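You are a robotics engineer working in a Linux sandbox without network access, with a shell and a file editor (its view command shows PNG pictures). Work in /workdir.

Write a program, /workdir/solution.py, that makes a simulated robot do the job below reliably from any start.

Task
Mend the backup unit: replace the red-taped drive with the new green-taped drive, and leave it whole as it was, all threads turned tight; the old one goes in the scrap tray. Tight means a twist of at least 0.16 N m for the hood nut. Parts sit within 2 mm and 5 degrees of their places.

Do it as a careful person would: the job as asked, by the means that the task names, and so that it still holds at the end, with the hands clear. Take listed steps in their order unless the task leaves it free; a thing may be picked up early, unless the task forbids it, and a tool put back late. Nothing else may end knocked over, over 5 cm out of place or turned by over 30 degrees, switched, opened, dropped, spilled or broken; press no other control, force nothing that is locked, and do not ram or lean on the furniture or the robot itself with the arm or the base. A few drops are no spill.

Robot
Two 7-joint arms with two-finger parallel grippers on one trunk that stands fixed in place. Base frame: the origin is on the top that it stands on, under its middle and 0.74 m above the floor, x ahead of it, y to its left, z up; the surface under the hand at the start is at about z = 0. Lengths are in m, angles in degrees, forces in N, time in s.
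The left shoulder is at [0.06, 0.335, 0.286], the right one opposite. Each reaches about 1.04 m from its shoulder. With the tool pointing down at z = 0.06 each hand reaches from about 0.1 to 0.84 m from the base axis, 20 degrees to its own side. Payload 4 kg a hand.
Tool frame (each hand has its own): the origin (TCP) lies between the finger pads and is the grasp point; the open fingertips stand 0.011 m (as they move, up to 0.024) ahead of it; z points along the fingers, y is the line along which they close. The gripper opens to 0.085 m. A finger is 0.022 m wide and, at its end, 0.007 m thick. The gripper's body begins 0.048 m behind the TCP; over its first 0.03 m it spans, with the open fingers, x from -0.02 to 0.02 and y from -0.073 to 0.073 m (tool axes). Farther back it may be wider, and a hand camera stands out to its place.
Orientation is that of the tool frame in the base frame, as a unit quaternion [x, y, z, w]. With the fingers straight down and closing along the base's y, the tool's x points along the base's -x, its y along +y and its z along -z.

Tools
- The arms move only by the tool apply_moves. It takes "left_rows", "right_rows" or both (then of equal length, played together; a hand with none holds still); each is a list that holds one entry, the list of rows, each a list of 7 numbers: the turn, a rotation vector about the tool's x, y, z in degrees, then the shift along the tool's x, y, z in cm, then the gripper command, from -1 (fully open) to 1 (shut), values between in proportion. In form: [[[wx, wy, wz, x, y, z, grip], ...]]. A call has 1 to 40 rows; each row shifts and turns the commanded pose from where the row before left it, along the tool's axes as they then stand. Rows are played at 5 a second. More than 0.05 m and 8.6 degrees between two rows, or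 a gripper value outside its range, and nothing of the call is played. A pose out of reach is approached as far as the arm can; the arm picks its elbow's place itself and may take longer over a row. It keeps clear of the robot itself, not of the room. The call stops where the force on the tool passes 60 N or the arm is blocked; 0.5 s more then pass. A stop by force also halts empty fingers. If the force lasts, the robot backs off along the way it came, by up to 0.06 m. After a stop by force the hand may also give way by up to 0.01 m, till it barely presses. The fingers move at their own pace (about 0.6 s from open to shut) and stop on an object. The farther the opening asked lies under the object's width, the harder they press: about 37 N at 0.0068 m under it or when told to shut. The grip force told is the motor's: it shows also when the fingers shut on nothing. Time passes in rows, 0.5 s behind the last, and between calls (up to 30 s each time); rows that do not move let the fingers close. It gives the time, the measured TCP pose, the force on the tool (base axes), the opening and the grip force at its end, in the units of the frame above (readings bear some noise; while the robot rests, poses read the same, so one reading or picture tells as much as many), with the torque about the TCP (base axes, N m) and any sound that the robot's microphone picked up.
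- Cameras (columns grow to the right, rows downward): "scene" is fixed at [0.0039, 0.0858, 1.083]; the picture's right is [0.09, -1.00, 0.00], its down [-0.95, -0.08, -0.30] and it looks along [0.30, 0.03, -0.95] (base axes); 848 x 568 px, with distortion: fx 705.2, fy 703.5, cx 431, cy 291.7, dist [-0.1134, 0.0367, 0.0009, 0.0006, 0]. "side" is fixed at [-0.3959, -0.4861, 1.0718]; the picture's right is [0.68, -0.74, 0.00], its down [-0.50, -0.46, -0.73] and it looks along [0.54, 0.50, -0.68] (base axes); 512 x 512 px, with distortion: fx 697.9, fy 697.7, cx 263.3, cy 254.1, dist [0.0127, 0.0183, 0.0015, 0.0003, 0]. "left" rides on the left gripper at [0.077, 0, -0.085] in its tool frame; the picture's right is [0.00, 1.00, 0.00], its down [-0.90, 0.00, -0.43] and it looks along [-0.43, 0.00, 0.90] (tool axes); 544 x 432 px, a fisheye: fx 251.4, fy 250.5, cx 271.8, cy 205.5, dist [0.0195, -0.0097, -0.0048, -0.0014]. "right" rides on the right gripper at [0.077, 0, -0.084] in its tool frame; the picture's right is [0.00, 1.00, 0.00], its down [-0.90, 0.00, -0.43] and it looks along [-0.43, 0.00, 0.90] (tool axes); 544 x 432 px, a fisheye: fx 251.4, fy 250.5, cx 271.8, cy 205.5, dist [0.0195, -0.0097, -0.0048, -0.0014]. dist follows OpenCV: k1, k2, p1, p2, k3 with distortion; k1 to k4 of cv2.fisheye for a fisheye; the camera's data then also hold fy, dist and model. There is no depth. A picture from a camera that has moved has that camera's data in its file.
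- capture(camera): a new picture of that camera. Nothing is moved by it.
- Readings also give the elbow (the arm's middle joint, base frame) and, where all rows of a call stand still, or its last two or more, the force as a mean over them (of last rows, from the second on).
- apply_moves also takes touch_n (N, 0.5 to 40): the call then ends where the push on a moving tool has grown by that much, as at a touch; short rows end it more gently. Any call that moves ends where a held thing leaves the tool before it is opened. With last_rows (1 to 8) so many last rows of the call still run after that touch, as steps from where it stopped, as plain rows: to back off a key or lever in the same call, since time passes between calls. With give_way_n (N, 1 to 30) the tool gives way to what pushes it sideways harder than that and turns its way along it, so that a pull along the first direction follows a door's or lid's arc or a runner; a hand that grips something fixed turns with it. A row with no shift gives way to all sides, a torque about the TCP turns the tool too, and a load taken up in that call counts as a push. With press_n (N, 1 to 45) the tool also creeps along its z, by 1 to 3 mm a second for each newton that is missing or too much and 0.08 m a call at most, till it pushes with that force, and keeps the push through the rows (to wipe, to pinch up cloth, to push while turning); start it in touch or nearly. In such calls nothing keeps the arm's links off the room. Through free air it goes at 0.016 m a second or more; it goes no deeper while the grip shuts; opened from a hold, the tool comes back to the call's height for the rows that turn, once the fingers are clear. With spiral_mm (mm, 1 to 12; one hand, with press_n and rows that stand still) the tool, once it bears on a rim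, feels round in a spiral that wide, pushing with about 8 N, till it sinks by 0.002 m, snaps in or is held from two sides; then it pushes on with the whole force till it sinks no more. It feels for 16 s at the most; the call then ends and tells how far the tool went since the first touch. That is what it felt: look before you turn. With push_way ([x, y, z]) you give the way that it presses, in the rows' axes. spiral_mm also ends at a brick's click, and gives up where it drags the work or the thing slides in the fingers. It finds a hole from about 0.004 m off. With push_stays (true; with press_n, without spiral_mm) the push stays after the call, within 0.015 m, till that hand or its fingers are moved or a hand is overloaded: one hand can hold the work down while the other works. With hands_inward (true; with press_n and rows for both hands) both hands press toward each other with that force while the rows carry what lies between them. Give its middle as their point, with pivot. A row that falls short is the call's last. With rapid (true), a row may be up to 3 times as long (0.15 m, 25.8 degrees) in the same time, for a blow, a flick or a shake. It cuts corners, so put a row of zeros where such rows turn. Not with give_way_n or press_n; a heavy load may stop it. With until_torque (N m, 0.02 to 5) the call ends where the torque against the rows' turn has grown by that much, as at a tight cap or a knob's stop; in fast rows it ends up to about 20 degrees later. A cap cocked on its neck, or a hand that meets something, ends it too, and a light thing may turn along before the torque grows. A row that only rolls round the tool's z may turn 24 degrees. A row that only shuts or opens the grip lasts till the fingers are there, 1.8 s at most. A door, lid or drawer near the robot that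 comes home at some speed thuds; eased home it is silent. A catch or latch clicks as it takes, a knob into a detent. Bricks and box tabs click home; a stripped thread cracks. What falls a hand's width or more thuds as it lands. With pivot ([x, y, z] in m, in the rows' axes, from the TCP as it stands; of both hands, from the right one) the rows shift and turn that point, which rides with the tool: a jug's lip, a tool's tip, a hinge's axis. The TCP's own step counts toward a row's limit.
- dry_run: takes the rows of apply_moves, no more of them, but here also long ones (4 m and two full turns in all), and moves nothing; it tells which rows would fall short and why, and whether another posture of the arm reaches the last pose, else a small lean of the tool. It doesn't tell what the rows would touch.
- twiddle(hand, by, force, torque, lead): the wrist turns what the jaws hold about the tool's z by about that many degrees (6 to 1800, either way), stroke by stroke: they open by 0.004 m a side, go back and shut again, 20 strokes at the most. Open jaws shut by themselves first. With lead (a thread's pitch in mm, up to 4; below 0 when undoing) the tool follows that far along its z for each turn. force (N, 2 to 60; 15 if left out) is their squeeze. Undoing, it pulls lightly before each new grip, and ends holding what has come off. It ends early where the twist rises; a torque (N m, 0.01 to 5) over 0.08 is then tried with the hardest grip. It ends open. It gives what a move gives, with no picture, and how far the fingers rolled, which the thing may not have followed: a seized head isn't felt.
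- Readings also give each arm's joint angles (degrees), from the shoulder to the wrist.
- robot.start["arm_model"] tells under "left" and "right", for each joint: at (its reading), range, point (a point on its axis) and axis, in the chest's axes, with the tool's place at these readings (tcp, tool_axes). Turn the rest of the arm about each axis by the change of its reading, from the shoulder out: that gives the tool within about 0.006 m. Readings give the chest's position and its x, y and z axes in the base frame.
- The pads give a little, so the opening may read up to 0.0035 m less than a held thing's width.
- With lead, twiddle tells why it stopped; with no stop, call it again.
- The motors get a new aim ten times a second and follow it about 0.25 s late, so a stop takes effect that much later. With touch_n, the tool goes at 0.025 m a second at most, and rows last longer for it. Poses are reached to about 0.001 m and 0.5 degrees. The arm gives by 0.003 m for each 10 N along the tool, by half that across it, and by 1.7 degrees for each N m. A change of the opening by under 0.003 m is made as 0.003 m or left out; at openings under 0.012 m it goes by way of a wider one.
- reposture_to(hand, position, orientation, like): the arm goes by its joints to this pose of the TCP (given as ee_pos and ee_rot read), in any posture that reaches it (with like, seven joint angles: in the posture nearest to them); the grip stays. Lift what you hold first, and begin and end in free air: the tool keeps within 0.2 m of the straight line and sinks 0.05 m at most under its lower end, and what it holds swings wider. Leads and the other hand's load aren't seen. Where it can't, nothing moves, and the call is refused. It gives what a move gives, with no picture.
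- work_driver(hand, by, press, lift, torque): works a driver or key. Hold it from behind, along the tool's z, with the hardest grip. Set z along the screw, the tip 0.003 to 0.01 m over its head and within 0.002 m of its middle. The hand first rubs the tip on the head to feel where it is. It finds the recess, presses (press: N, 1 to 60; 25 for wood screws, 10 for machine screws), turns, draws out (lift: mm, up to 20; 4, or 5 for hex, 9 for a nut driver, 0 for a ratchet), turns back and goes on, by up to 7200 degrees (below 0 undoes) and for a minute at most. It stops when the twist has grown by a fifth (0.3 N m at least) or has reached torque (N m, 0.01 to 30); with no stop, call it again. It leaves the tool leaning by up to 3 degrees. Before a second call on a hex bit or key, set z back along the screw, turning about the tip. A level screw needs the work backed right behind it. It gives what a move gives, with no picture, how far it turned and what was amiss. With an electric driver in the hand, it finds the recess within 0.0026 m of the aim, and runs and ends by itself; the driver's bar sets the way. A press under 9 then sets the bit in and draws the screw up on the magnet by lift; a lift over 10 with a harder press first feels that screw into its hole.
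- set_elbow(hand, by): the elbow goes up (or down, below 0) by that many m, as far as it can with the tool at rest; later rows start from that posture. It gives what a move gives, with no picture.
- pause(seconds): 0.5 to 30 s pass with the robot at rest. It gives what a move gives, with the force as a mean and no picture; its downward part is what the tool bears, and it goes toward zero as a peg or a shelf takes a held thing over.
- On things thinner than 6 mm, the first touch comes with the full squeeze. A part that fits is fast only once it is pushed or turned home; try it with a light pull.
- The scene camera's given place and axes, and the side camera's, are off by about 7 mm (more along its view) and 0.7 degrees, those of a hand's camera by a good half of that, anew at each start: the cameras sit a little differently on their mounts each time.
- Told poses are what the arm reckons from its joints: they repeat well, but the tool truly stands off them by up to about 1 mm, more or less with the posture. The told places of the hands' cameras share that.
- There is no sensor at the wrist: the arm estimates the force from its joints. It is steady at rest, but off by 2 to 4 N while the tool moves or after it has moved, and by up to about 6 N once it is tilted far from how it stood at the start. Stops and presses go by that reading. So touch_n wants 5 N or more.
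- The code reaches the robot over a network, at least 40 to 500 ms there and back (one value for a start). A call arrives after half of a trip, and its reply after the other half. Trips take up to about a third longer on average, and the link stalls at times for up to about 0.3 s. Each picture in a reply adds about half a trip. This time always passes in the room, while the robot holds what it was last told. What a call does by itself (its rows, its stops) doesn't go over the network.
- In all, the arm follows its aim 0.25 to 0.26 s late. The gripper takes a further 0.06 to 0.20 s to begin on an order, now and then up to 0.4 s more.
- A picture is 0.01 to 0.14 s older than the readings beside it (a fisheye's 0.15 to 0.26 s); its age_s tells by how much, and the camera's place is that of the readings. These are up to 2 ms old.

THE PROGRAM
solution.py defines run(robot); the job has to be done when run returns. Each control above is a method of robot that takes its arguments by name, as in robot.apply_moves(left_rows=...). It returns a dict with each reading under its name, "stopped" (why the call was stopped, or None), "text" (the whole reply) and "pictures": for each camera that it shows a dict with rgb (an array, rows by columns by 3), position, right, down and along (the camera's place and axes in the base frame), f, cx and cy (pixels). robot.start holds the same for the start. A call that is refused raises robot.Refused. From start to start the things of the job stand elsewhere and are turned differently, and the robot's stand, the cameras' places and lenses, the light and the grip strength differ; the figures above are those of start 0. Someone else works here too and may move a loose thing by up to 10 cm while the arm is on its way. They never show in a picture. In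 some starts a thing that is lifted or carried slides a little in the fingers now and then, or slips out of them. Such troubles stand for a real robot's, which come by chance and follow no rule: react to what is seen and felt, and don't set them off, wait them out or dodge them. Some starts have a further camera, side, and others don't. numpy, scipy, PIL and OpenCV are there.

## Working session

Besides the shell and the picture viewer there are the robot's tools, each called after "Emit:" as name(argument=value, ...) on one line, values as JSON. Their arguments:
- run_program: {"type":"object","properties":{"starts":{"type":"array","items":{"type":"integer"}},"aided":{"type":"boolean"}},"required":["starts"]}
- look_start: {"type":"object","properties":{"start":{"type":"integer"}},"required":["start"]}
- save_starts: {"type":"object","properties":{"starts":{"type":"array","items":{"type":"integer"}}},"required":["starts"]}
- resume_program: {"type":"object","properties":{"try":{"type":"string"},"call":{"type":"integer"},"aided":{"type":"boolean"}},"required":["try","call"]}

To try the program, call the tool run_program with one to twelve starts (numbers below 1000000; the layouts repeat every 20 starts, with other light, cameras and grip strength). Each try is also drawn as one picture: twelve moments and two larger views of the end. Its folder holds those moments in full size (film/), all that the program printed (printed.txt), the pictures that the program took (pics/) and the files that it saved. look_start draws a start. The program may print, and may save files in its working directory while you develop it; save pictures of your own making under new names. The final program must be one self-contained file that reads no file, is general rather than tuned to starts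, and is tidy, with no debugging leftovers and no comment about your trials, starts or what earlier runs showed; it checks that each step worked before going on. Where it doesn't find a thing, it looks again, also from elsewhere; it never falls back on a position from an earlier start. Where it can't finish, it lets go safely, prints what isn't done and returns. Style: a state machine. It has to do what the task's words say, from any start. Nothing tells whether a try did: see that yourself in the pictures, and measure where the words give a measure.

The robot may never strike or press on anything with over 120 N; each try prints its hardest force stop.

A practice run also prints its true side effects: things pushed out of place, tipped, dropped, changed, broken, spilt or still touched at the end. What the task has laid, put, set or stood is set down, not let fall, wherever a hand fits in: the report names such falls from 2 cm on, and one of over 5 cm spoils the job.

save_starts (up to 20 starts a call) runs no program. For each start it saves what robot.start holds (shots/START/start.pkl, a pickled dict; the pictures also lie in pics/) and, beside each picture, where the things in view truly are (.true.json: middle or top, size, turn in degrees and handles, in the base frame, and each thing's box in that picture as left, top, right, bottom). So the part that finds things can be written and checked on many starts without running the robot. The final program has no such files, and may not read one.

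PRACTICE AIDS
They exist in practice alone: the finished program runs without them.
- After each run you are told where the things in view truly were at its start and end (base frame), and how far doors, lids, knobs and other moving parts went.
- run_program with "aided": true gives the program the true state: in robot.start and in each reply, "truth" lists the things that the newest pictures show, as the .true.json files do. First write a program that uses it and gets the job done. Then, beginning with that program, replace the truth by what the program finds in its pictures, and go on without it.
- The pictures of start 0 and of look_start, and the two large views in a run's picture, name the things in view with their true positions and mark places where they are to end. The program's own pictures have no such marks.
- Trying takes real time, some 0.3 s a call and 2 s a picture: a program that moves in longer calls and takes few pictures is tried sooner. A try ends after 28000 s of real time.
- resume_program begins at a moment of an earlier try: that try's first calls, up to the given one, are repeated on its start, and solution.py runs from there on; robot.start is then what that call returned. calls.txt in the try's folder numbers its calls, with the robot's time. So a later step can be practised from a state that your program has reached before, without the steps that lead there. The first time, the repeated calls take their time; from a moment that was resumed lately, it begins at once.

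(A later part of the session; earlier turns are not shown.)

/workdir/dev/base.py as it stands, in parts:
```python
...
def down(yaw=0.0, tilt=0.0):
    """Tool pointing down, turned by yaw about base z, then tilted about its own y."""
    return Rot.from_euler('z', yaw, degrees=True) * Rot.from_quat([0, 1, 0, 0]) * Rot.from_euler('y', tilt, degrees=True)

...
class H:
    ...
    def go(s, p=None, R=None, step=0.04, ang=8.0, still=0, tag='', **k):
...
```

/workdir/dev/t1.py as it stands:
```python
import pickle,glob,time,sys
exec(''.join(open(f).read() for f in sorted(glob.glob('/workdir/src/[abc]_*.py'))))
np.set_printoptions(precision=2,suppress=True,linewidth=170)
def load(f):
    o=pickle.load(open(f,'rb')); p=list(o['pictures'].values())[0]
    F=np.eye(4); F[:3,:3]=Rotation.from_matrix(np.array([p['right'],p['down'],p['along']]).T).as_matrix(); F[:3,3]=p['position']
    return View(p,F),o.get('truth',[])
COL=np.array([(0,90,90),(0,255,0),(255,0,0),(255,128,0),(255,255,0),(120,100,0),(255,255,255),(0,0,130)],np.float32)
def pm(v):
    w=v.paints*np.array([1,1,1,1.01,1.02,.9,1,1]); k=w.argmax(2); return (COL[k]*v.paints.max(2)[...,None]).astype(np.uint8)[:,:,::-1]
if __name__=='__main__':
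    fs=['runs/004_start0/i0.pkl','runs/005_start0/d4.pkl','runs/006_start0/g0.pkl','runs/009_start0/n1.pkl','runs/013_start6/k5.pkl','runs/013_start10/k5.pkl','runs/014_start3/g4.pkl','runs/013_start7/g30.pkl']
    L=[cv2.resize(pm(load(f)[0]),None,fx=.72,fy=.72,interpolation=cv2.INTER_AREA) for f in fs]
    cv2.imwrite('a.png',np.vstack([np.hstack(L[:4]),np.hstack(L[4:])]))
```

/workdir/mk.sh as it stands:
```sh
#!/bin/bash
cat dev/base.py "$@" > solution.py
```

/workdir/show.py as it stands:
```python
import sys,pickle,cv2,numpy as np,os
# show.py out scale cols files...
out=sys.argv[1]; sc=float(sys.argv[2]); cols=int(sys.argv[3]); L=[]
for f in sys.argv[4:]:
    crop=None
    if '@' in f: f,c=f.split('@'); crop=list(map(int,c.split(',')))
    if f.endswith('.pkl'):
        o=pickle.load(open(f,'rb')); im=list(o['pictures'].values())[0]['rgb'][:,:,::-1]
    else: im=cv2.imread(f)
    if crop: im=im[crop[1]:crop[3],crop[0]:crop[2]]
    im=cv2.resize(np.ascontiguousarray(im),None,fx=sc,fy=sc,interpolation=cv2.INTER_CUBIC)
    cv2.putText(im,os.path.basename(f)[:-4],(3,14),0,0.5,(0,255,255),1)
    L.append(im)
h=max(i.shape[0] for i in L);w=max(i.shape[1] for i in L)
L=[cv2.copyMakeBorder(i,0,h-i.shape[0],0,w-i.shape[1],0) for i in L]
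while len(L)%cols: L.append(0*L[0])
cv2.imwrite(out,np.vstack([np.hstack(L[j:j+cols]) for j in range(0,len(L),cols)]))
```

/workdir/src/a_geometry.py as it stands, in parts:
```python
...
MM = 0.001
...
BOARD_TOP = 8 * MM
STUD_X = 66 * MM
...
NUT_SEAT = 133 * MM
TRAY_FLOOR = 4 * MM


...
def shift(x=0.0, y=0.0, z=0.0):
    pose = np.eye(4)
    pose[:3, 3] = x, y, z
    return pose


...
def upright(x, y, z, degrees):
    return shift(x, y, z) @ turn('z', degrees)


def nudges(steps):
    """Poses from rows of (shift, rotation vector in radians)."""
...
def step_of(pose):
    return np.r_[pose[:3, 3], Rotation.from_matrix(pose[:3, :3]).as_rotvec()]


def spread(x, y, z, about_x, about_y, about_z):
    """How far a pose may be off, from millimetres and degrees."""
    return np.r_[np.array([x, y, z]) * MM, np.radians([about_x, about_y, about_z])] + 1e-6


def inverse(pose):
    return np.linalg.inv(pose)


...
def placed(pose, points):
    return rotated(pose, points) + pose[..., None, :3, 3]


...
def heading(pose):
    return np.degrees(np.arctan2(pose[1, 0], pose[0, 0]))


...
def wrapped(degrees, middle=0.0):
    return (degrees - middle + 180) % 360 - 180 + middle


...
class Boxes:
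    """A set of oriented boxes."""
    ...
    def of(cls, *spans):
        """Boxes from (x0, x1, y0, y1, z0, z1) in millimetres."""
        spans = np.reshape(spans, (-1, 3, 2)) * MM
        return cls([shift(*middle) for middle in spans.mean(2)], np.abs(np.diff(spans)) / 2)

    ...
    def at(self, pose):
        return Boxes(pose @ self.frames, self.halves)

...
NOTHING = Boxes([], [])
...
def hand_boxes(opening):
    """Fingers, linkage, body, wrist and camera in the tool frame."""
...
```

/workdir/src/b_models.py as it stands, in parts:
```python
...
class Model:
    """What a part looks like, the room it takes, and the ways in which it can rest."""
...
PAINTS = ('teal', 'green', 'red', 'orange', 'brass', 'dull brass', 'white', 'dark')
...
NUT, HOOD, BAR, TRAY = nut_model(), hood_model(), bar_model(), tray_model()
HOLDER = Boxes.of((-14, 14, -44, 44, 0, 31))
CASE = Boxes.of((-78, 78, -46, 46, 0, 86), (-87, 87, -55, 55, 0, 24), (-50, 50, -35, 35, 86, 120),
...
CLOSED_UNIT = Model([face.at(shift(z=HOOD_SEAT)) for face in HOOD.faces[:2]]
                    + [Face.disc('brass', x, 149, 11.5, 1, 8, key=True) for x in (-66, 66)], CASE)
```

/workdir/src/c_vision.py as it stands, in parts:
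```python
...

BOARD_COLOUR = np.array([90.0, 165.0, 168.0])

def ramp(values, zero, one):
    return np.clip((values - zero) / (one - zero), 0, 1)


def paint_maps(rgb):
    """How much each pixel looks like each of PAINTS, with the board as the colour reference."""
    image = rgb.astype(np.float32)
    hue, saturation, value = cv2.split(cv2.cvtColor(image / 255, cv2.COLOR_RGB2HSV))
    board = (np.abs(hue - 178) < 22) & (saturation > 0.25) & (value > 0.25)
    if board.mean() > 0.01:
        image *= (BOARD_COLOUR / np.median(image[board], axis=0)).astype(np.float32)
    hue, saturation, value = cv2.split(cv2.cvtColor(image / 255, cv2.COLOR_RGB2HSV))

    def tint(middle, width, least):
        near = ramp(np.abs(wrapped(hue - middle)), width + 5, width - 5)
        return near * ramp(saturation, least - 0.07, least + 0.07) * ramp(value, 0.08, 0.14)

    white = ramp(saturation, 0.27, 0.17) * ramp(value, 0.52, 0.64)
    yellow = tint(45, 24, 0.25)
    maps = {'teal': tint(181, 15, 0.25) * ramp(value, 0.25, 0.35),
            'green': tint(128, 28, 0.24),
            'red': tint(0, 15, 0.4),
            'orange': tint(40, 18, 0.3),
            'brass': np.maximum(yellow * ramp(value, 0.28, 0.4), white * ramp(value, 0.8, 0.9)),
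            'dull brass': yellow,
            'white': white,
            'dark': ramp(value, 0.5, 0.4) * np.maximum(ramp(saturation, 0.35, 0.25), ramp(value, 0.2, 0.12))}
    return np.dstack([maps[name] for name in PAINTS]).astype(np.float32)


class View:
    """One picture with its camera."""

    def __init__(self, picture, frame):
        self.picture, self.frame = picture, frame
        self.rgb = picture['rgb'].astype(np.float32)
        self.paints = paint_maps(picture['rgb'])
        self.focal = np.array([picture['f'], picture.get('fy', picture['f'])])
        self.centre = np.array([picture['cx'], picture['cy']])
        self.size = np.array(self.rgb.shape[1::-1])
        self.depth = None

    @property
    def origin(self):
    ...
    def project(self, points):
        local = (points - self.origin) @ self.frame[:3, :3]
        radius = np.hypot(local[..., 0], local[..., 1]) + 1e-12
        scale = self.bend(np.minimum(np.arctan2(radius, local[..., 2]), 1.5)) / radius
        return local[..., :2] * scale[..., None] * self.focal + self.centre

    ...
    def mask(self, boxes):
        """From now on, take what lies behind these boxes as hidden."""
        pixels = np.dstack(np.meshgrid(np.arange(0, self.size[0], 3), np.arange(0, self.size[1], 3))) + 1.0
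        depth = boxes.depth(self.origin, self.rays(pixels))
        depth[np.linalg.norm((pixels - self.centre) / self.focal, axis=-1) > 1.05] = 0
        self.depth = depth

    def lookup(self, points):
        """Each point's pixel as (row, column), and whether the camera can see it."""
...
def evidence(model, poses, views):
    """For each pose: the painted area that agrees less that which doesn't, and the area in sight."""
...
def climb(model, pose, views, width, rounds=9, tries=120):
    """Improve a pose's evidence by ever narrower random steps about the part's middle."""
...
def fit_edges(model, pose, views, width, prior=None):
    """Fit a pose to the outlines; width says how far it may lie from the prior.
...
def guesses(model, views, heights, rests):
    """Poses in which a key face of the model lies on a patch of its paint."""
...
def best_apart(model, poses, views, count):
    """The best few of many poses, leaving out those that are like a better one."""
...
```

```bash
cd /workdir && sed -i 's/BOARD_COLOUR = np.array(\[90.0, 165.0, 168.0\])/BOARD_COLOUR = np.array([103.0, 165.0, 172.0])/' src/c_vision.py && python3 dev/t2.py && python3 dev/t1.py && python3 show.py b.png 0.72 4 runs/004_start0/i0.pkl runs/005_start0/d4.pkl runs/006_start0/g0.pkl runs/009_start0/n1.pkl runs/013_start6/k5.pkl runs/013_start10/k5.pkl runs/014_start3/g4.pkl runs/013_start7/g30.pkl && python3 -c "
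import cv2,numpy as np
a=cv2.imread('a.png');b=cv2.imread('b.png');cv2.imwrite('a.png',np.vstack([b,a]))"; cat dev/e13.py dev/e12.py dev/kin.py
```

```text
gain [0.79 0.87 1.02 1.17 1.25] [0.81 0.87 1.05 1.2  1.32] [0.81 0.88 1.06 1.26 1.43]
nut [39.69 41.25 43.43 58.49 77.92] [0.08 0.32 0.53 0.57 0.59] [0.63 0.71 0.88 1.04 1.16]
handle [  7.86  26.69  40.08 181.   334.98] [0.01 0.02 0.05 0.08 0.11] [0.46 0.56 0.78 1.01 1.14]
hood [ 28.33 181.33 212.81 256.71 334.38] [0.   0.02 0.04 0.05 0.08] [0.28 0.3  0.33 0.37 0.41]
table [ 26.54  36.82  67.88 119.83 176.71] [0.02 0.02 0.03 0.05 0.05] [0.42 0.44 0.48 0.52 0.6 ]
tape [129.21 132.63 135.29 137.15 139.5 ] [0.26 0.28 0.45 0.47 0.48] [0.49 0.52 0.71 0.82 0.84]
pcb [138.54 141.58 144.44 147.21 147.92] [0.45 0.49 0.52 0.54 0.56] [0.31 0.32 0.33 0.36 0.37]
face [ 46.94 102.25 175.54 198.13 248.76] [0.04 0.06 0.12 0.22 0.27] [0.08 0.09 0.1  0.11 0.12]
glare [39.76 41.51 47.36 61.58 72.07] [0.18 0.3  0.46 0.54 0.56] [0.95 0.97 1.02 1.12 1.17]
H.log = lambda s, tag: None
def run(robot):
    A = H(robot, 'right'); L = H(robot, 'left'); f = open('log.txt', 'w')
    T = {t['name']: t for t in robot.start['truth']}
    c = np.array(T['backup unit case']['centre'][:2])
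    last = [None]
    def log(tag):
        extra = [l for l in A.o['text'].split('\n') if not l.startswith(('left_', 'right_', 'chest', 't:', 'head'))]
        for t in A.o.get('truth', []):
            if t['name'] == 'green-taped drive':
                q = A.R.inv().apply(np.array(t['centre']) - A.p)
                if last[0] is None or np.linalg.norm(q - last[0]) > 0.0018 or extra:
                    print(f"{A.o['t']:.0f} {tag} w={A.w*1000:.1f}/{A.o['right_grip_force']} {t['centre']} y{t['yaw']} t{t['tilt']} inhand {np.round(q*1000)} {A.o['stopped']} {extra}", file=f); last[0] = q
    L.go([0.38, 0.62, 0.40])
    A.go([c[0], c[1]-0.05, 0.33], down(-90))
    g = np.array(truth(A.cap('g0'), 'green-taped drive')[0]['centre'])
    A.go([g[0], g[1], 0.22], still=1)
    g = np.array(truth(A.cap('g1'), 'green-taped drive')[0]['centre'])
    A.go([g[0], g[1], 0.093]); A.grip(0); log('grip'); A.cap('g2')
    A.go([g[0], g[1], 0.2]); log('up')
    for k in range(22):
        for p in ([c[0]+.13, g[1], .2], [c[0]+.13, c[1]+.03, .2], [c[0]+.13, g[1], .13]):
            A.go(p); log('carry')
            if A.w < 0.06: break
        if A.w < 0.06: break
    A.cap('g3'); A.go([c[0]+.1, c[1]-.1, 0.3], still=3); A.cap('g4'); log('end'); f.close()
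def run(robot):
    A = H(robot, 'right'); L = H(robot, 'left')
    T = {t['name']: t for t in robot.start['truth']}
    c = np.array(T['backup unit case']['centre'][:2]); print(c)
    def log(tag):
        s = ''
        for t in A.o.get('truth', []):
            if t['name'] == 'green-taped drive':
                q = A.R.inv().apply(np.array(t['centre']) - A.p)
                s += f" G {t['centre']} y{t['yaw']} t{t['tilt']} inhand {np.round(q*1000)}"
            if t['name'] == 'scrap tray': s += f" tray {t['centre'][:2]} {t['yaw']}"
        print(f"{A.o['t']:.0f} {tag} w={A.w*1000:.1f}{s}")
    L.go([0.38, 0.62, 0.40])
    A.go([c[0], c[1]-0.05, 0.33], down(-90)); A.cap('v0'); log('v0')
    for i, (yaw, z, back, side) in enumerate([(-90, .20, .045, 0), (-135, .19, .04, 0), (-175, .19, .03, 0), (-175, .29, 0.0, 0), (-5, .29, 0.0, 0), (-5, .19, .03, 0), (-45, .19, .04, 0), (-90, .19, .066, 0), (-90, .19, -.066, 0)]):
        R = down(yaw); p = np.r_[c, z] - R.apply([back, side, 0])
        A.go(p, R, still=2); A.cap('k%d' % i); pickle.dump(dict(A.o), open('r%d.pkl' % i, 'wb')); log('k%d' % i)
    g = np.array(truth(A.cap('g0'), 'green-taped drive')[0]['centre'])
    A.go([g[0], g[1], 0.22], still=1)
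    g = np.array(truth(A.cap('g1'), 'green-taped drive')[0]['centre']); log('g1')
    A.go([g[0], g[1], 0.13]); log('near'); A.go([g[0], g[1], 0.103]); log('down'); A.grip(0); log('grip'); A.cap('g2')
    for k in range(2):
        for p in ([g[0], g[1], .14], [g[0], g[1], .19], [g[0], g[1], .26], [c[0]+.12, g[1], .26], [c[0]+.12, c[1]-.015, .26], [c[0], c[1]-.015, .28], [g[0], g[1], .28]):
            A.go(p); log('carry')
            if A.w < 0.06: break
        A.cap('g3%d' % k)
        if A.w < 0.06: break
    log('end')
import numpy as np, pickle
from scipy.spatial.transform import Rotation as Rot
from scipy.optimize import least_squares
s=pickle.load(open('/workdir/shots/0/start.pkl','rb'))
def fk(h,q):
    m=s['arm_model'][h]; R=np.eye(3); t=np.zeros(3); pts=[]
    for a,p,ax,qq in zip(m['at'],m['point'],m['axis'],q):
        p=np.array(p); pts.append(R@p+t)
        Ri=Rot.from_rotvec(np.array(ax)/np.linalg.norm(ax)*np.radians(qq-a)).as_matrix()
        t=t+R@(p-Ri@p); R=R@Ri
    c=np.array(s['chest position'])
    return R@np.array(m['tcp'])+t+c, R@np.array(m['tool_axes']).T, np.array(pts)+c
def ik(h,p,R,q0,w=0.002):
    m=s['arm_model'][h]; lo,hi=np.array(m['range']).T
    def f(q):
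        a,b,_=fk(h,q)
        return np.r_[(a-p)*1000,(Rot.from_matrix(b)*R.inv()).as_rotvec(degrees=True)*3,w*(q-q0)]
    r=least_squares(f,np.clip(q0,lo+1,hi-1),bounds=(lo,hi)); return r.x,np.abs(r.fun[:6]).max()
if __name__=='__main__':
    def down(yaw=0.0, tilt=0.0):
        return Rot.from_euler('z', yaw, degrees=True) * Rot.from_quat([0, 1, 0, 0]) * Rot.from_euler('y', tilt, degrees=True)
    np.set_printoptions(precision=2,suppress=True,linewidth=150)
    print(fk('right',[23.7, 46.6, -69.2, 88.5, 43.9, 76.3, 171.8])[:2])
    for p in [(0.29,0.266,0.22),(0.29,0.2,0.3),(0.24,-0.016,0.16),(0.42,0.25,0.08),(0.42,0.3,0.15),(0.42,-0.1,0.03),(0.275,-0.235,0.12),(0.325,-0.285,0.12)]:
        q,e=ik('right',np.array(p),down(-90),np.array([50,30,0,80,0,70,50.]))
        print(p,q,round(e,2),fk('right',q)[2][3])
    for tilt in (-65,65):
      for p in [(0.325,-0.325,0.05),(0.275,-0.275,0.05),(0.325,-0.125,0.05)]:
        q,e=ik('right',np.array(p),down(-90,tilt),np.array([0,30,0,100,0,70,0.]))
        print(tilt,down(-90,tilt).as_matrix()[:,2],p,q,round(e,2),fk('right',q)[2][3])
```

View /workdir/a.png

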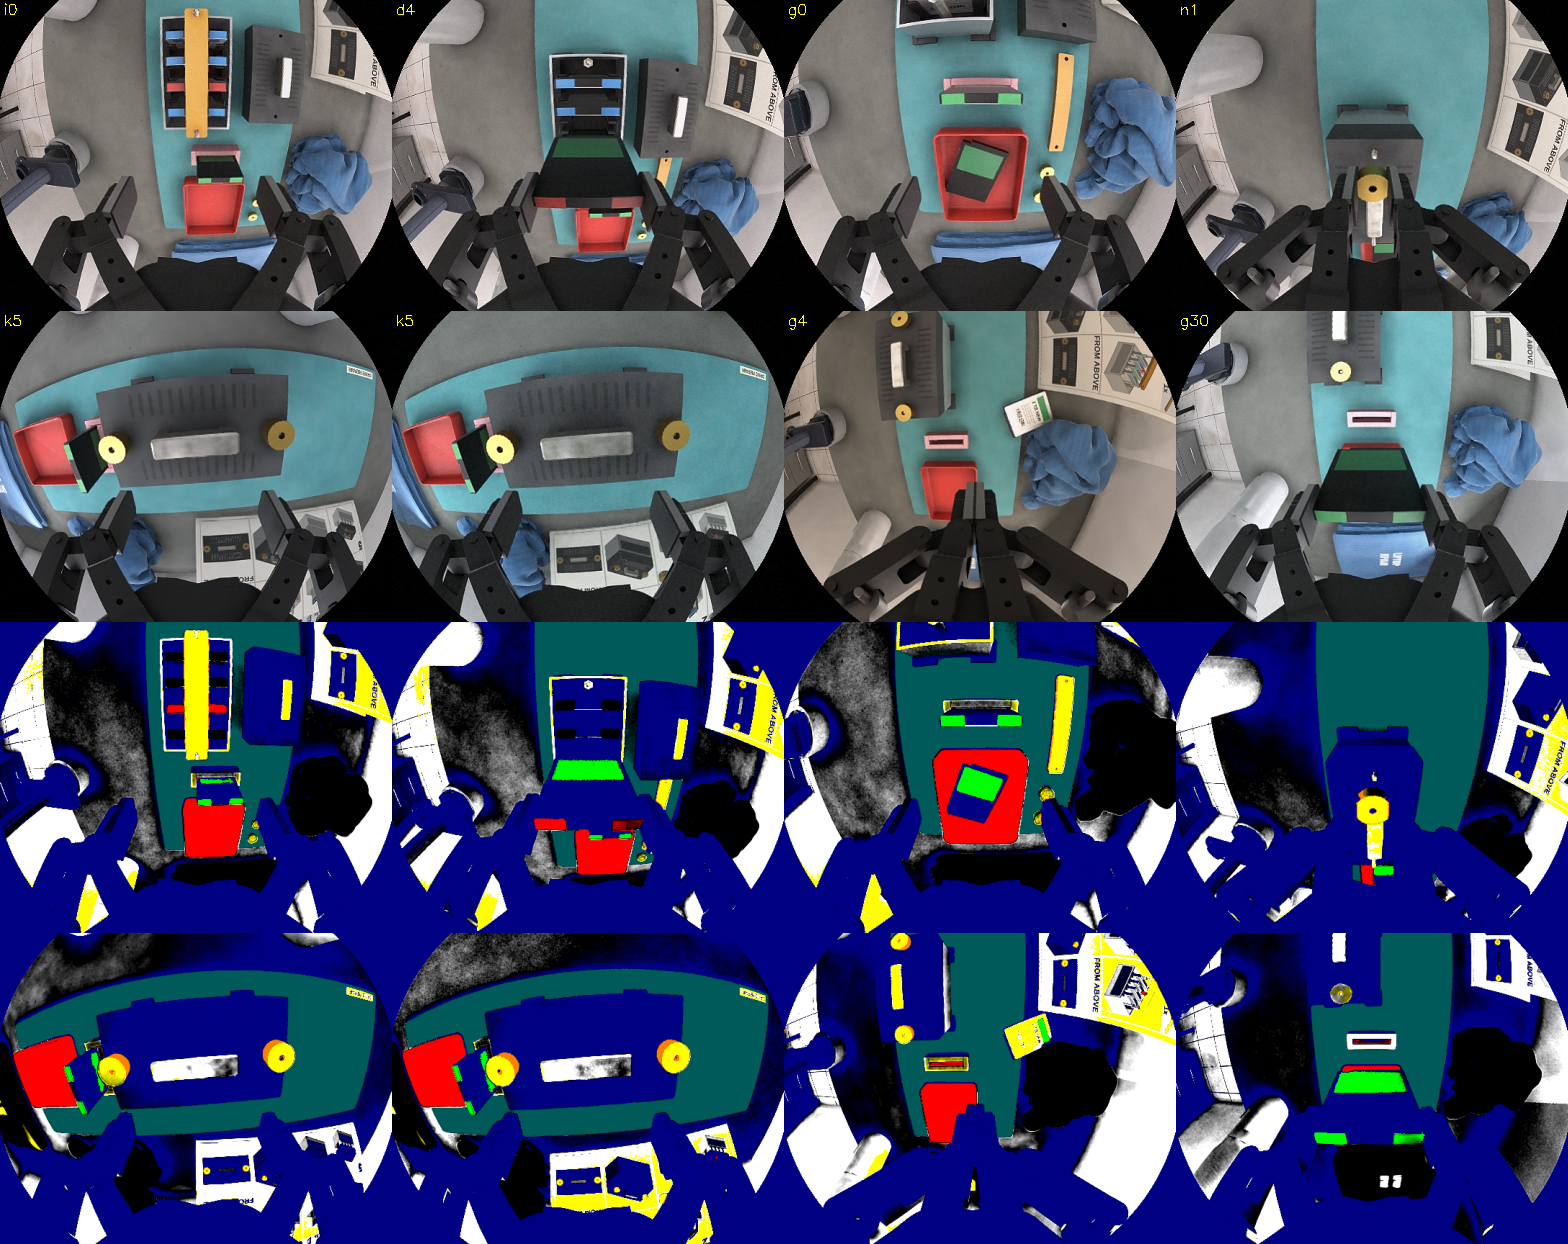

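```bash
cd /workdir && cat > dev/e14.py <<'EOF'
H.log = lambda s, tag: None
def run(robot):
    A = H(robot, 'right'); L = H(robot, 'left')
    L.go([0.38, 0.62, 0.40])
    A.go([0.3, 0.1, 0.33], down(-90))
    def show(o): print({k: v for k, v in o.items() if k not in ('truth', 'pictures') and not k.startswith(('left', 'chest', 'right_f', 'right_g', 'text'))}, [l for l in o['text'].split('\n') if not l.startswith(('left', 'right_', 'chest', 't:', 'head'))])
    show(A.o)
    show(robot.set_elbow(hand='right', by=0.3))
    show(robot.dry_run(right_rows=[[[0, 0, 0, 0, 0, 10, -1], [0, 30, 0, 0, 0, 0, -1]]]))
    show(robot.dry_run(right_rows=[[[0, 0, 0, 0, 0, 10, -1], [0, 0, 0, 40, 0, 0, -1], [0, 0, 0, -40, 0, 0, -1]]]))
    show(robot.dry_run(right_rows=[[[0, 0, 0, 0, 0, 10, -1], [0, 0, -200, 0, 0, 0, -1]]]))
EOF
./mk.sh dev/e14.py; grep -h -i "twiddle\|rolled" runs/0{03,04,09,10,11}*/printed.txt | cut -c1-330 | head -14; cat dev/e7.py | head -40
```

```text
92.7 right tw p=[289.8  84.2 160.1] err=[ 0.2 -0.6  1.8] aerr=[ 0.65 -0.   -0.16] w=34.0 gf=0.0 F=[ 1.3 -0.8  0.4] T=[0.09 0.24 0.16] J=[23.5, 49.7, -68.7, 92.9, 48.5, 71.4, 168.1] stop=None pics=[] ['fingers rolled: -720.0', 'strokes: 5']
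161.7 right tw p=[290.   84.1 161.5] err=[ 0.4 -0.7  3.2] aerr=[ 0.32  0.32 -0.16] w=34.0 gf=0.1 F=[0.8 0.1 0.6] T=[-0.03  0.12  0.19] J=[23.8, 49.2, -67.7, 92.4, 47.3, 71.4, 169.2] stop=None pics=[] ['fingers rolled: -720.0', 'strokes: 5']
230.7 right tw p=[290.   84.3 163. ] err=[ 0.4 -0.5  4.7] aerr=[-0.41  0.41 -0.16] w=34.0 gf=0.0 F=[-0.4 -1.5 -0.6] T=[0.27 0.06 0.29] J=[24.4, 49.2, -67.3, 91.5, 46.7, 72.3, 169.8] stop=None pics=[] ['fingers rolled: -720.0', 'strokes: 5']
249.9 right tw p=[290.1  83.3 168.6] err=[ 0.5 -1.5 10.3] aerr=[-0.24  0.41 -0.32] w=22.4 gf=36.8 F=[ 1.2 -1.8  0.6] T=[ 0.16  0.15 -0.09] J=[24.1, 48.6, -67.5, 91.3, 46.1, 72.6, 170.1] stop=it has come off its thread and is still held pics=[] ['fingers rolled: -180.0', 'strokes: 2', 'stopped: it has come off its thread and is s
134.2 right tw p=[290.6  84.4 171.5] err=[ 0.6  0.4 13.5] aerr=[ -1.01  -1.01 179.35] w=22.0 gf=36.6 F=[ 0.7 -0.8  0.6] T=[0.06 0.15 0.1 ] J=[24, 46, -66, 92, 45, 70, 170] ['fingers rolled: -720.0', 'strokes: 5', 'stopped: it has come off its thread and is still held']
270.9 right tw p=[290.5 216.1 171.6] err=[ 0.5  0.1 13.6] aerr=[ -0.23  -0.   159.64] w=20.8 gf=36.9 F=[ 1.7 -0.5 -0.3] T=[ 0.08  0.19 -0.05] J=[50, 50, -38, 64, 29, 75, 165] ['fingers rolled: -520.0', 'strokes: 4', 'stopped: it has come off its thread and is still held']
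658 tw p=290.0 216.3 163.0 e=-0.1 0.0 -0.7 a=-0.4 -0.6 179.8 w=32.0/0 F=0.8 -0.1 0.5 T=0.03 0.13 0.11 fingers rolled: 360.0 | strokes: 3
777 tw 0.2 p=290.5 217.0 157.3 e=0.9 0.3 -0.1 a=-0.1 -0.1 -61.1 w=31.6/0 F=1.2 -0.4 0.0 T=0.08 0.30 0.09 fingers rolled: 261.0 | strokes: 5 | stopped: the twist at the wrist rose to the torque asked for
fingers rolled: 261.0
789 tw 0.3 p=289.8 216.6 157.4 e=-0.7 -0.4 0.1 a=-0.0 0.1 -13.8 w=31.6/0 F=0.4 -0.8 0.0 T=0.14 -0.05 0.13 fingers rolled: 2.0 | strokes: 2 | stopped: the twist at the wrist rose to the torque asked for
fingers rolled: 2.0
843 tw 0.45 p=289.9 216.2 157.4 e=0.1 -0.4 0.0 a=0.1 0.1 34.0 w=32.0/0 F=1.0 -1.0 0.4 T=0.11 0.08 0.07 fingers rolled: 311.0 | strokes: 6 | stopped: the twist at the wrist rose to the torque asked for
fingers rolled: 311.0
def run(robot):
    A = H(robot, 'right', 1.0); c = np.array([0.29, 0.15]); y = c[1]-0.015
    A.go([c[0], y, 0.26], down(-90))
    B = np.array([0.325, -0.135+0.05, 0.012]); L = 0.095
    def tcp(f):
        f = np.radians(f); return B + [0, -L*np.sin(f)+0.005*np.cos(f), L*np.cos(f)+0.005*np.sin(f)]
    f0 = 22
    A.go([0.325, -0.13, 0.26]); A.go(tcp(f0)+[0,0,0.012], down(-90, f0), tag='tilt'); print(A.o['right_joint angles'], A.o['right_elbow'])
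    A.go(tcp(f0)-[0,0,0.005], step=0.002, touch_n=5, tag='touch'); tr(A.cap('t1'), 'red-')
    for f1 in (32, 45, 60, 72, 80):
        fs = np.linspace(f0, f1, 5)[1:]
        path(A, [(tcp(f), down(-90, 22*(80-f)/58)) for f in fs], tag=str(f1)); f0 = f1
        tr(A.cap('t%d' % f1), 'red-')
    print(A.o['right_joint angles'], A.o['right_elbow'])
    A.grip(0.079); tr(A.cap('t2'), 'red-')
    A.go([0.325, -0.16, 0.17], down(-90)); A.grip(0.085); tr(A.cap('t3'), 'red-')
    tr(A.cap('t4'), 'tray')
```

Emit:
run_program(starts=[0], aided=true)

```text
start 0: the program ran to its end; ended at 6 s after 6 calls; force stops 0; side effects: none; picture: runs/015_start0/film.png
truly, at the start (base frame, m): black hood middle [0.29, 0.15, 0.123], turned -90.0 degrees; green-taped drive middle [0.325, 0.0, 0.058], turned -90.0 degrees; hood nut middle [0.29, 0.216, 0.141], turned -90.0 degrees; hood nut middle [0.29, 0.084, 0.141], turned -90.0 degrees; scrap top [0.325, -0.135, 0.012], turned -90.0 degrees; rumpled work t-shirt middle [0.592, -0.057, 0.044], its own corners (two of the hem, then the upper outer ends) [[0.498, -0.065, 0.003], [0.602, -0.039, 0.002], [0.511, -0.186, 0.012], [0.523, 0.002, 0.001]], the middle of its top edge [0.702, -0.089, 0.005], 12% lying open; drive leaflet middle [0.624, 0.362, 0.133], turned -93.0 degrees; backup unit case middle [0.29, 0.15, 0.077], turned -90.0 degrees; teal work board middle [0.345, 0.15, 0.019], turned -90.0 degrees; scrap tray middle [0.325, -0.135, 0.026], turned -90.0 degrees
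truly, at the end (base frame, m): black hood middle [0.29, 0.15, 0.123], turned -90.0 degrees; green-taped drive middle [0.325, 0.0, 0.058], turned -90.0 degrees; hood nut middle [0.29, 0.216, 0.141], turned -90.0 degrees; hood nut middle [0.29, 0.084, 0.141], turned -90.0 degrees; scrap top [0.325, -0.135, 0.012], turned -90.0 degrees; backup unit case middle [0.29, 0.15, 0.077], turned -90.0 degrees; teal work board middle [0.345, 0.15, 0.019], turned -90.0 degrees; scrap tray middle [0.325, -0.135, 0.026], turned -90.0 degrees; rumpled work t-shirt middle [0.592, -0.057, 0.044], its own corners (two of the hem, then the upper outer ends) [[0.498, -0.065, 0.003], [0.602, -0.039, 0.002], [0.511, -0.186, 0.012], [0.523, 0.002, 0.001]], the middle of its top edge [0.702, -0.089, 0.005], 12% lying open
{'stopped': None, 't': 4.6, 'right_ee_pos': [0.2998, 0.0992, 0.3291], 'right_ee_rot': [0.71, 0.705, -0.002, 0.001], 'right_joint angles': [58.2, 25.4, -4.1, 69.7, 1.7, 85.2, 27.6], 'right_elbow': [0.16, -0.1799, 0.6658], "right joints allow a turn about the tool's z of": [250.0, -160.0]} ["right joints allow a turn about the tool's z of: [250.0, -160.0]"]
{'stopped': None, 't': 5.7, 'right_ee_pos': [0.3005, 0.0996, 0.3291], 'right_ee_rot': [0.708, 0.706, -0.002, -0.001], 'right_joint angles': [58.1, 25.5, -4.2, 69.5, 1.7, 85.2, 27.8], 'right_elbow': [0.1602, -0.1793, 0.6659], 'right hand out of reach, approached as far as the arm can': 'row 1'} ['right hand out of reach, approached as far as the arm can: row 1']
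{'stopped': None, 'every row is in reach': ''} ['every row is in reach']
{'stopped': None, 'right hand would fall short': 'row 2, 3 (row 2: joint 4 at its end (1 is at the shoulder); short by 0.181 m and 0.0 degrees; another posture of the arm reaches the last pose)'} ['right hand would fall short: row 2, 3 (row 2: joint 4 at its end (1 is at the shoulder); short by 0.181 m and 0.0 degrees; another posture of the arm reaches the last pose)']
{'stopped': None, 'every row is in reach': ''} ['every row is in reach']
```

```bash
cd /workdir && python3 - <<'EOF'
import re
s=open('src/c_vision.py').read()
old=s[s.index("    white = ramp(saturation"):s.index("    return np.dstack([maps")]
new='''    pale = ramp(saturation, 0.25, 0.15)
    yellow = tint(45, 24, 0.25)
    maps = {'teal': tint(183, 15, 0.22) * ramp(value, 0.25, 0.35),
            'green': tint(130, 28, 0.22),
            'red': tint(0, 15, 0.4),
            'orange': tint(40, 18, 0.3),
            'brass': np.maximum(tint(48, 28, 0.12) * ramp(value, 0.3, 0.45), pale * ramp(value, 0.85, 0.95)),
            'dull brass': yellow,
            'white': pale * ramp(value, 0.42, 0.55),
            'dark': ramp(value, 0.48, 0.4) * np.maximum(pale, ramp(value, 0.2, 0.13))}
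'''
s=s.replace(old,new)
s=s.replace('''    """One picture with its camera."""

    def __init__(self, picture, frame):
        self.picture, self.frame = picture, frame
''','''    """One picture with its camera, which sits at mount in the frame that carries it."""

    def __init__(self, picture, carrier, mount):
        self.picture, self.carrier, self.frame = picture, carrier, carrier @ mount
''')
s=s.replace('''class View:''','''def told_camera(picture):
    frame = shift(*picture['position'])
    frame[:3, :3] = Rotation.from_matrix(np.c_[picture['right'], picture['down'], picture['along']]).as_matrix()
    return frame


class View:''')
s+='''

def refine(model, pose, views, width):
    """Fit a pose near a guess. Gives the pose and its quality, which is 1 at best."""
    pose, on_edges = fit_edges(model, climb(model, pose, views, width), views, width, prior=pose)
    score, in_sight = evidence(model, pose[None], views)
    return pose, min(on_edges, 0.5 + 0.5 * score[0] / (in_sight[0] + 1e-9))


def calibrated(mount, unit, sightings):
    """The camera's mount and the unit's pose that best explain (view, point on the unit, pixel)s.

    Also gives the mean miss in pixels.
    """
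    width = np.r_[spread(4, 4, 10, 0.7, 0.7, 0.7), 0.02, 0.02, 3.0]

    def poses(state):
        step = state * width
        return mount @ nudges(step[:6]), unit @ upright(step[6], step[7], 0, step[8])

    def misses(state):
        trial_mount, trial_unit = poses(state)
        for view, _, _ in sightings:
            view.frame = view.carrier @ trial_mount
        return np.concatenate([view.project(placed(trial_unit, point))[0] - pixel
                               for view, point, pixel in sightings])

    state = least_squares(lambda state: np.r_[misses(state) / 0.4, state], np.zeros(9), loss='soft_l1').x
    return (*poses(state), np.abs(misses(state)).mean())


def nut_sightings(unit, view):
    """Where the middles of the two nuts on the closed unit lie in a picture."""
    unit, _ = refine(CLOSED_UNIT, unit, [view], spread(4, 4, 5, 0, 0, 2))
    for x in (-STUD_X, STUD_X):
        pose, quality = refine(NUT_TOP, unit @ shift(x, 0, NUT_SEAT), [view], spread(2, 2, 3, 0, 0, 0))
        if quality > 0.7 and view.lookup(NUT_TOP.faces[0].at(pose).rim)[2].all():
            top = np.array([[0, 0, NUT_HEIGHT]])
            yield view, top + [x, 0, NUT_SEAT], view.project(placed(pose, top))[0]


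class Board:
    """The teal work board: a map of where it is bare, in the unit's frame."""

    CELL, CELLS = 4 * MM, 250

    def __init__(self, unit, views):
        self.unit = unit
        ticks = (np.arange(self.CELLS) - self.CELLS // 2) * self.CELL
        grid = np.dstack(np.meshgrid(ticks, ticks, BOARD_TOP, indexing='ij'))
        bare = np.zeros(grid.shape[:2], bool)
        for view in views:
            row, column, seen = view.lookup(placed(unit, grid))
            bare |= seen & (view.paints[row, column, PAINTS.index('teal')] > 0.5)
        bare = cv2.morphologyEx(bare.astype(np.uint8), cv2.MORPH_OPEN, np.ones((3, 3)))
        _, labels, stats, _ = cv2.connectedComponentsWithStats(bare)
        bare = (stats[labels, cv2.CC_STAT_AREA] > 400) & (bare > 0)
        if not bare.any():
            raise Mishap('the work board is not in sight')
        self.room = cv2.distanceTransform(bare.astype(np.uint8), cv2.DIST_L2, 5) * self.CELL
        self.places = placed(unit, grid[::2, ::2][bare[::2, ::2]])
        self.low, self.high = np.percentile(grid[bare][:, :2], [0.5, 99.5], axis=0)
        (x0, y0), (x1, y1) = self.low / MM, self.high / MM
        self.boxes = Boxes.of((x0, x1, y0, y1, 0, BOARD_TOP / MM), (-900, 900, -900, 900, -20, 0)).at(unit)

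    def room_at(self, points):
        """How far the board is bare around each point."""
        cells = np.rint(placed(inverse(self.unit), points)[..., :2] / self.CELL).astype(int) + self.CELLS // 2
        return self.room[tuple(np.moveaxis(np.clip(cells, 0, self.CELLS - 1), -1, 0))]

    def overhang(self, points):
        """How far each point lies beyond the board's edge."""
        local = placed(inverse(self.unit), points)[..., :2]
        return np.maximum(np.maximum(self.low - local, local - self.high).max(-1), 0)
'''
open('src/c_vision.py','w').write(s)

s=open('src/a_geometry.py').read()
s=s.replace("TRAY_FLOOR = 4 * MM\n","NUT_HEIGHT = 16 * MM\nTRAY_FLOOR = 4 * MM\n\n\nclass Mishap(Exception):\n    \"\"\"A step did not work, so its state has to look again and try anew.\"\"\"\n")
open('src/a_geometry.py','w').write(s)
s=open('src/b_models.py').read()
s=s.replace("HOLDER = ","NUT_TOP = Model(NUT.faces[:1], NUT.boxes)\nHOLDER = ")
open('src/b_models.py','w').write(s)

s=open('dev/t1.py').read()
s=s.replace("return View(p,F),","return View(p,np.eye(4),F),")
open('dev/t1.py','w').write(s)
EOF
cat > dev/t3.py <<'EOF'
exec(open('/workdir/dev/t1.py').read().split("if __name__")[0])
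def tool(o):
    T=shift(*o['right_ee_pos']); T[:3,:3]=Rotation.from_quat(o['right_ee_rot']).as_matrix(); return T
MS={}
for d in sorted(glob.glob('runs/013_start*')):
    t0=time.time()
    v,T=load(d+'/v0.pkl'); c=[t for t in T if t['name']=='backup unit case'][0]['centre']
    v.mask(NOTHING)
    res=[refine(CLOSED_UNIT,g,[v],spread(5,5,6,0,0,6)) for g in best_apart(CLOSED_UNIT,guesses(CLOSED_UNIT,[v],[0],CLOSED_UNIT.rests),[v],3)]
    U,q=max(res,key=lambda r:r[1]); t1=time.time()
    U=upright(U[0,3],U[1,3],0,wrapped(2*heading(U),180)/2)
    S=[]; told=None
    for k in range(9):
        o=pickle.load(open(f'{d}/r{k}.pkl','rb')); p=pickle.load(open(f'{d}/k{k}.pkl','rb'))['pictures']['right']
        if told is None: told=mount=inverse(tool(o))@told_camera(p)
        C=told_camera(p)@inverse(told); C[:3,3]=o['right_ee_pos']
        w=View(p,C,mount); w.mask(hand_boxes(.085).at(C))
        S+=list(nut_sightings(U,w))
        mount,U,miss=calibrated(told,U,S)
    MS[d]=(told,mount,U)
    print(d[5:],np.array([r[1] for r in res]),len(S),'miss %.2f'%miss,'err',(U[:2,3]-c[:2])*1000,'%.2f'%heading(U),'t %.1f %.1f'%(t1-t0,time.time()-t1), step_of(inverse(told)@mount)*[1e3,1e3,1e3,57,57,57])
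pickle.dump(MS,open('dev/mounts2.pkl','wb'))
EOF
python3 dev/t3.py
```

```text
013_start1 [0.89 0.   0.  ] 12 miss 0.19 err [-0.03 -0.12] 90.10 t 0.2 1.6 [-1.71  2.12 -7.98  0.39  0.38  0.39]
013_start10 [0.84 0.48 0.49] 13 miss 0.10 err [-0.2  0.1] 90.09 t 0.2 1.5 [ 1.5   0.76  8.65 -0.35  0.71 -0.07]
013_start11 [0.86 0.   0.  ] 15 miss 0.16 err [-0.7   0.46] 90.04 t 0.2 1.6 [  3.35   2.08 -11.8    0.05   0.28  -0.04]
013_start18 [0.89 0.   0.  ] 14 miss 0.13 err [ 0.12 -0.41] 90.00 t 0.2 1.6 [-5.72  3.07 -0.22  0.26  0.02  0.38]
013_start2 [0.86 0.   0.  ] 14 miss 0.17 err [-0.66  0.01] 89.57 t 0.2 1.6 [ 3.16 -0.71 -5.13  0.08 -0.22  0.38]
013_start3 [0.86 0.   0.  ] 15 miss 0.15 err [-0.2   0.14] 89.90 t 0.2 1.6 [ 0.8  -0.44  5.99 -0.35  0.34  0.22]
013_start4 [0.92 0.   0.  ] 14 miss 0.13 err [-0.03 -0.3 ] 89.95 t 0.2 1.5 [ 0.04 -0.63 -9.96 -0.36  0.28  0.17]
013_start5 [0.88 0.3  0.51] 15 miss 0.11 err [-0.45 -0.11] 89.97 t 0.2 1.5 [ 3.43 -4.12 -0.65  0.07  0.52  0.03]
013_start6 [0.89 0.   0.5 ] 14 miss 0.16 err [-0.79 -0.56] 89.92 t 0.2 1.5 [-1.3   1.16  3.38 -0.24  0.09  0.12]
013_start7 [0.86 0.   0.  ] 13 miss 0.16 err [ 0.31 -0.44] 90.02 t 0.2 1.4 [ 0.47  1.3   2.15 -0.34  0.06 -0.04]
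013_start8 [0.91 0.   0.  ] 15 miss 0.18 err [-0.03  0.32] 90.03 t 0.1 1.5 [ 0.38 -1.84  3.31 -0.38  0.34 -0.13]
013_start9 [0.93 0.   0.  ] 14 miss 0.14 err [-0.33 -0.29] 89.91 t 0.2 1.5 [ 0.51 -0.11 -2.15 -0.08  0.01 -0.02]
```

```bash
cd /workdir && ls runs/005_start0/*.pkl runs/004_start0/*.pkl runs/009_start0/*.pkl | tr '\n' ' '; python3 show.py a.png 1.35 4 runs/005_start0/d0.pkl@130,0,420,330 runs/005_start0/d1.pkl@130,0,420,330 runs/005_start0/b0.pkl@130,0,420,330 runs/009_start0/n0.pkl@130,0,420,330
```

```text
runs/004_start0/a0.pkl runs/004_start0/a1.pkl runs/004_start0/h0.pkl runs/004_start0/h1.pkl runs/004_start0/h2.pkl runs/004_start0/h3.pkl runs/004_start0/hlaid.pkl runs/004_start0/hlaid2.pkl runs/004_start0/i0.pkl runs/004_start0/i1.pkl runs/004_start0/i2.pkl runs/004_start0/n1laid.pkl runs/004_start0/n1laid2.pkl runs/004_start0/n1mid.pkl runs/004_start0/n1off.pkl runs/004_start0/n2laid.pkl runs/004_start0/n2laid2.pkl runs/004_start0/n2mid.pkl runs/004_start0/n2off.pkl runs/005_start0/b0.pkl runs/005_start0/b1.pkl runs/005_start0/b2.pkl runs/005_start0/b3.pkl runs/005_start0/b4.pkl runs/005_start0/d0.pkl runs/005_start0/d1.pkl runs/005_start0/d2.pkl runs/005_start0/d3.pkl runs/005_start0/d4.pkl runs/005_start0/d5.pkl runs/009_start0/b.pkl runs/009_start0/h0.pkl runs/009_start0/h1.pkl runs/009_start0/h2.pkl runs/009_start0/h3.pkl runs/009_start0/h4.pkl runs/009_start0/h5.pkl runs/009_start0/n0.pkl runs/009_start0/n1.pkl runs/009_start0/n2.pkl 
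```

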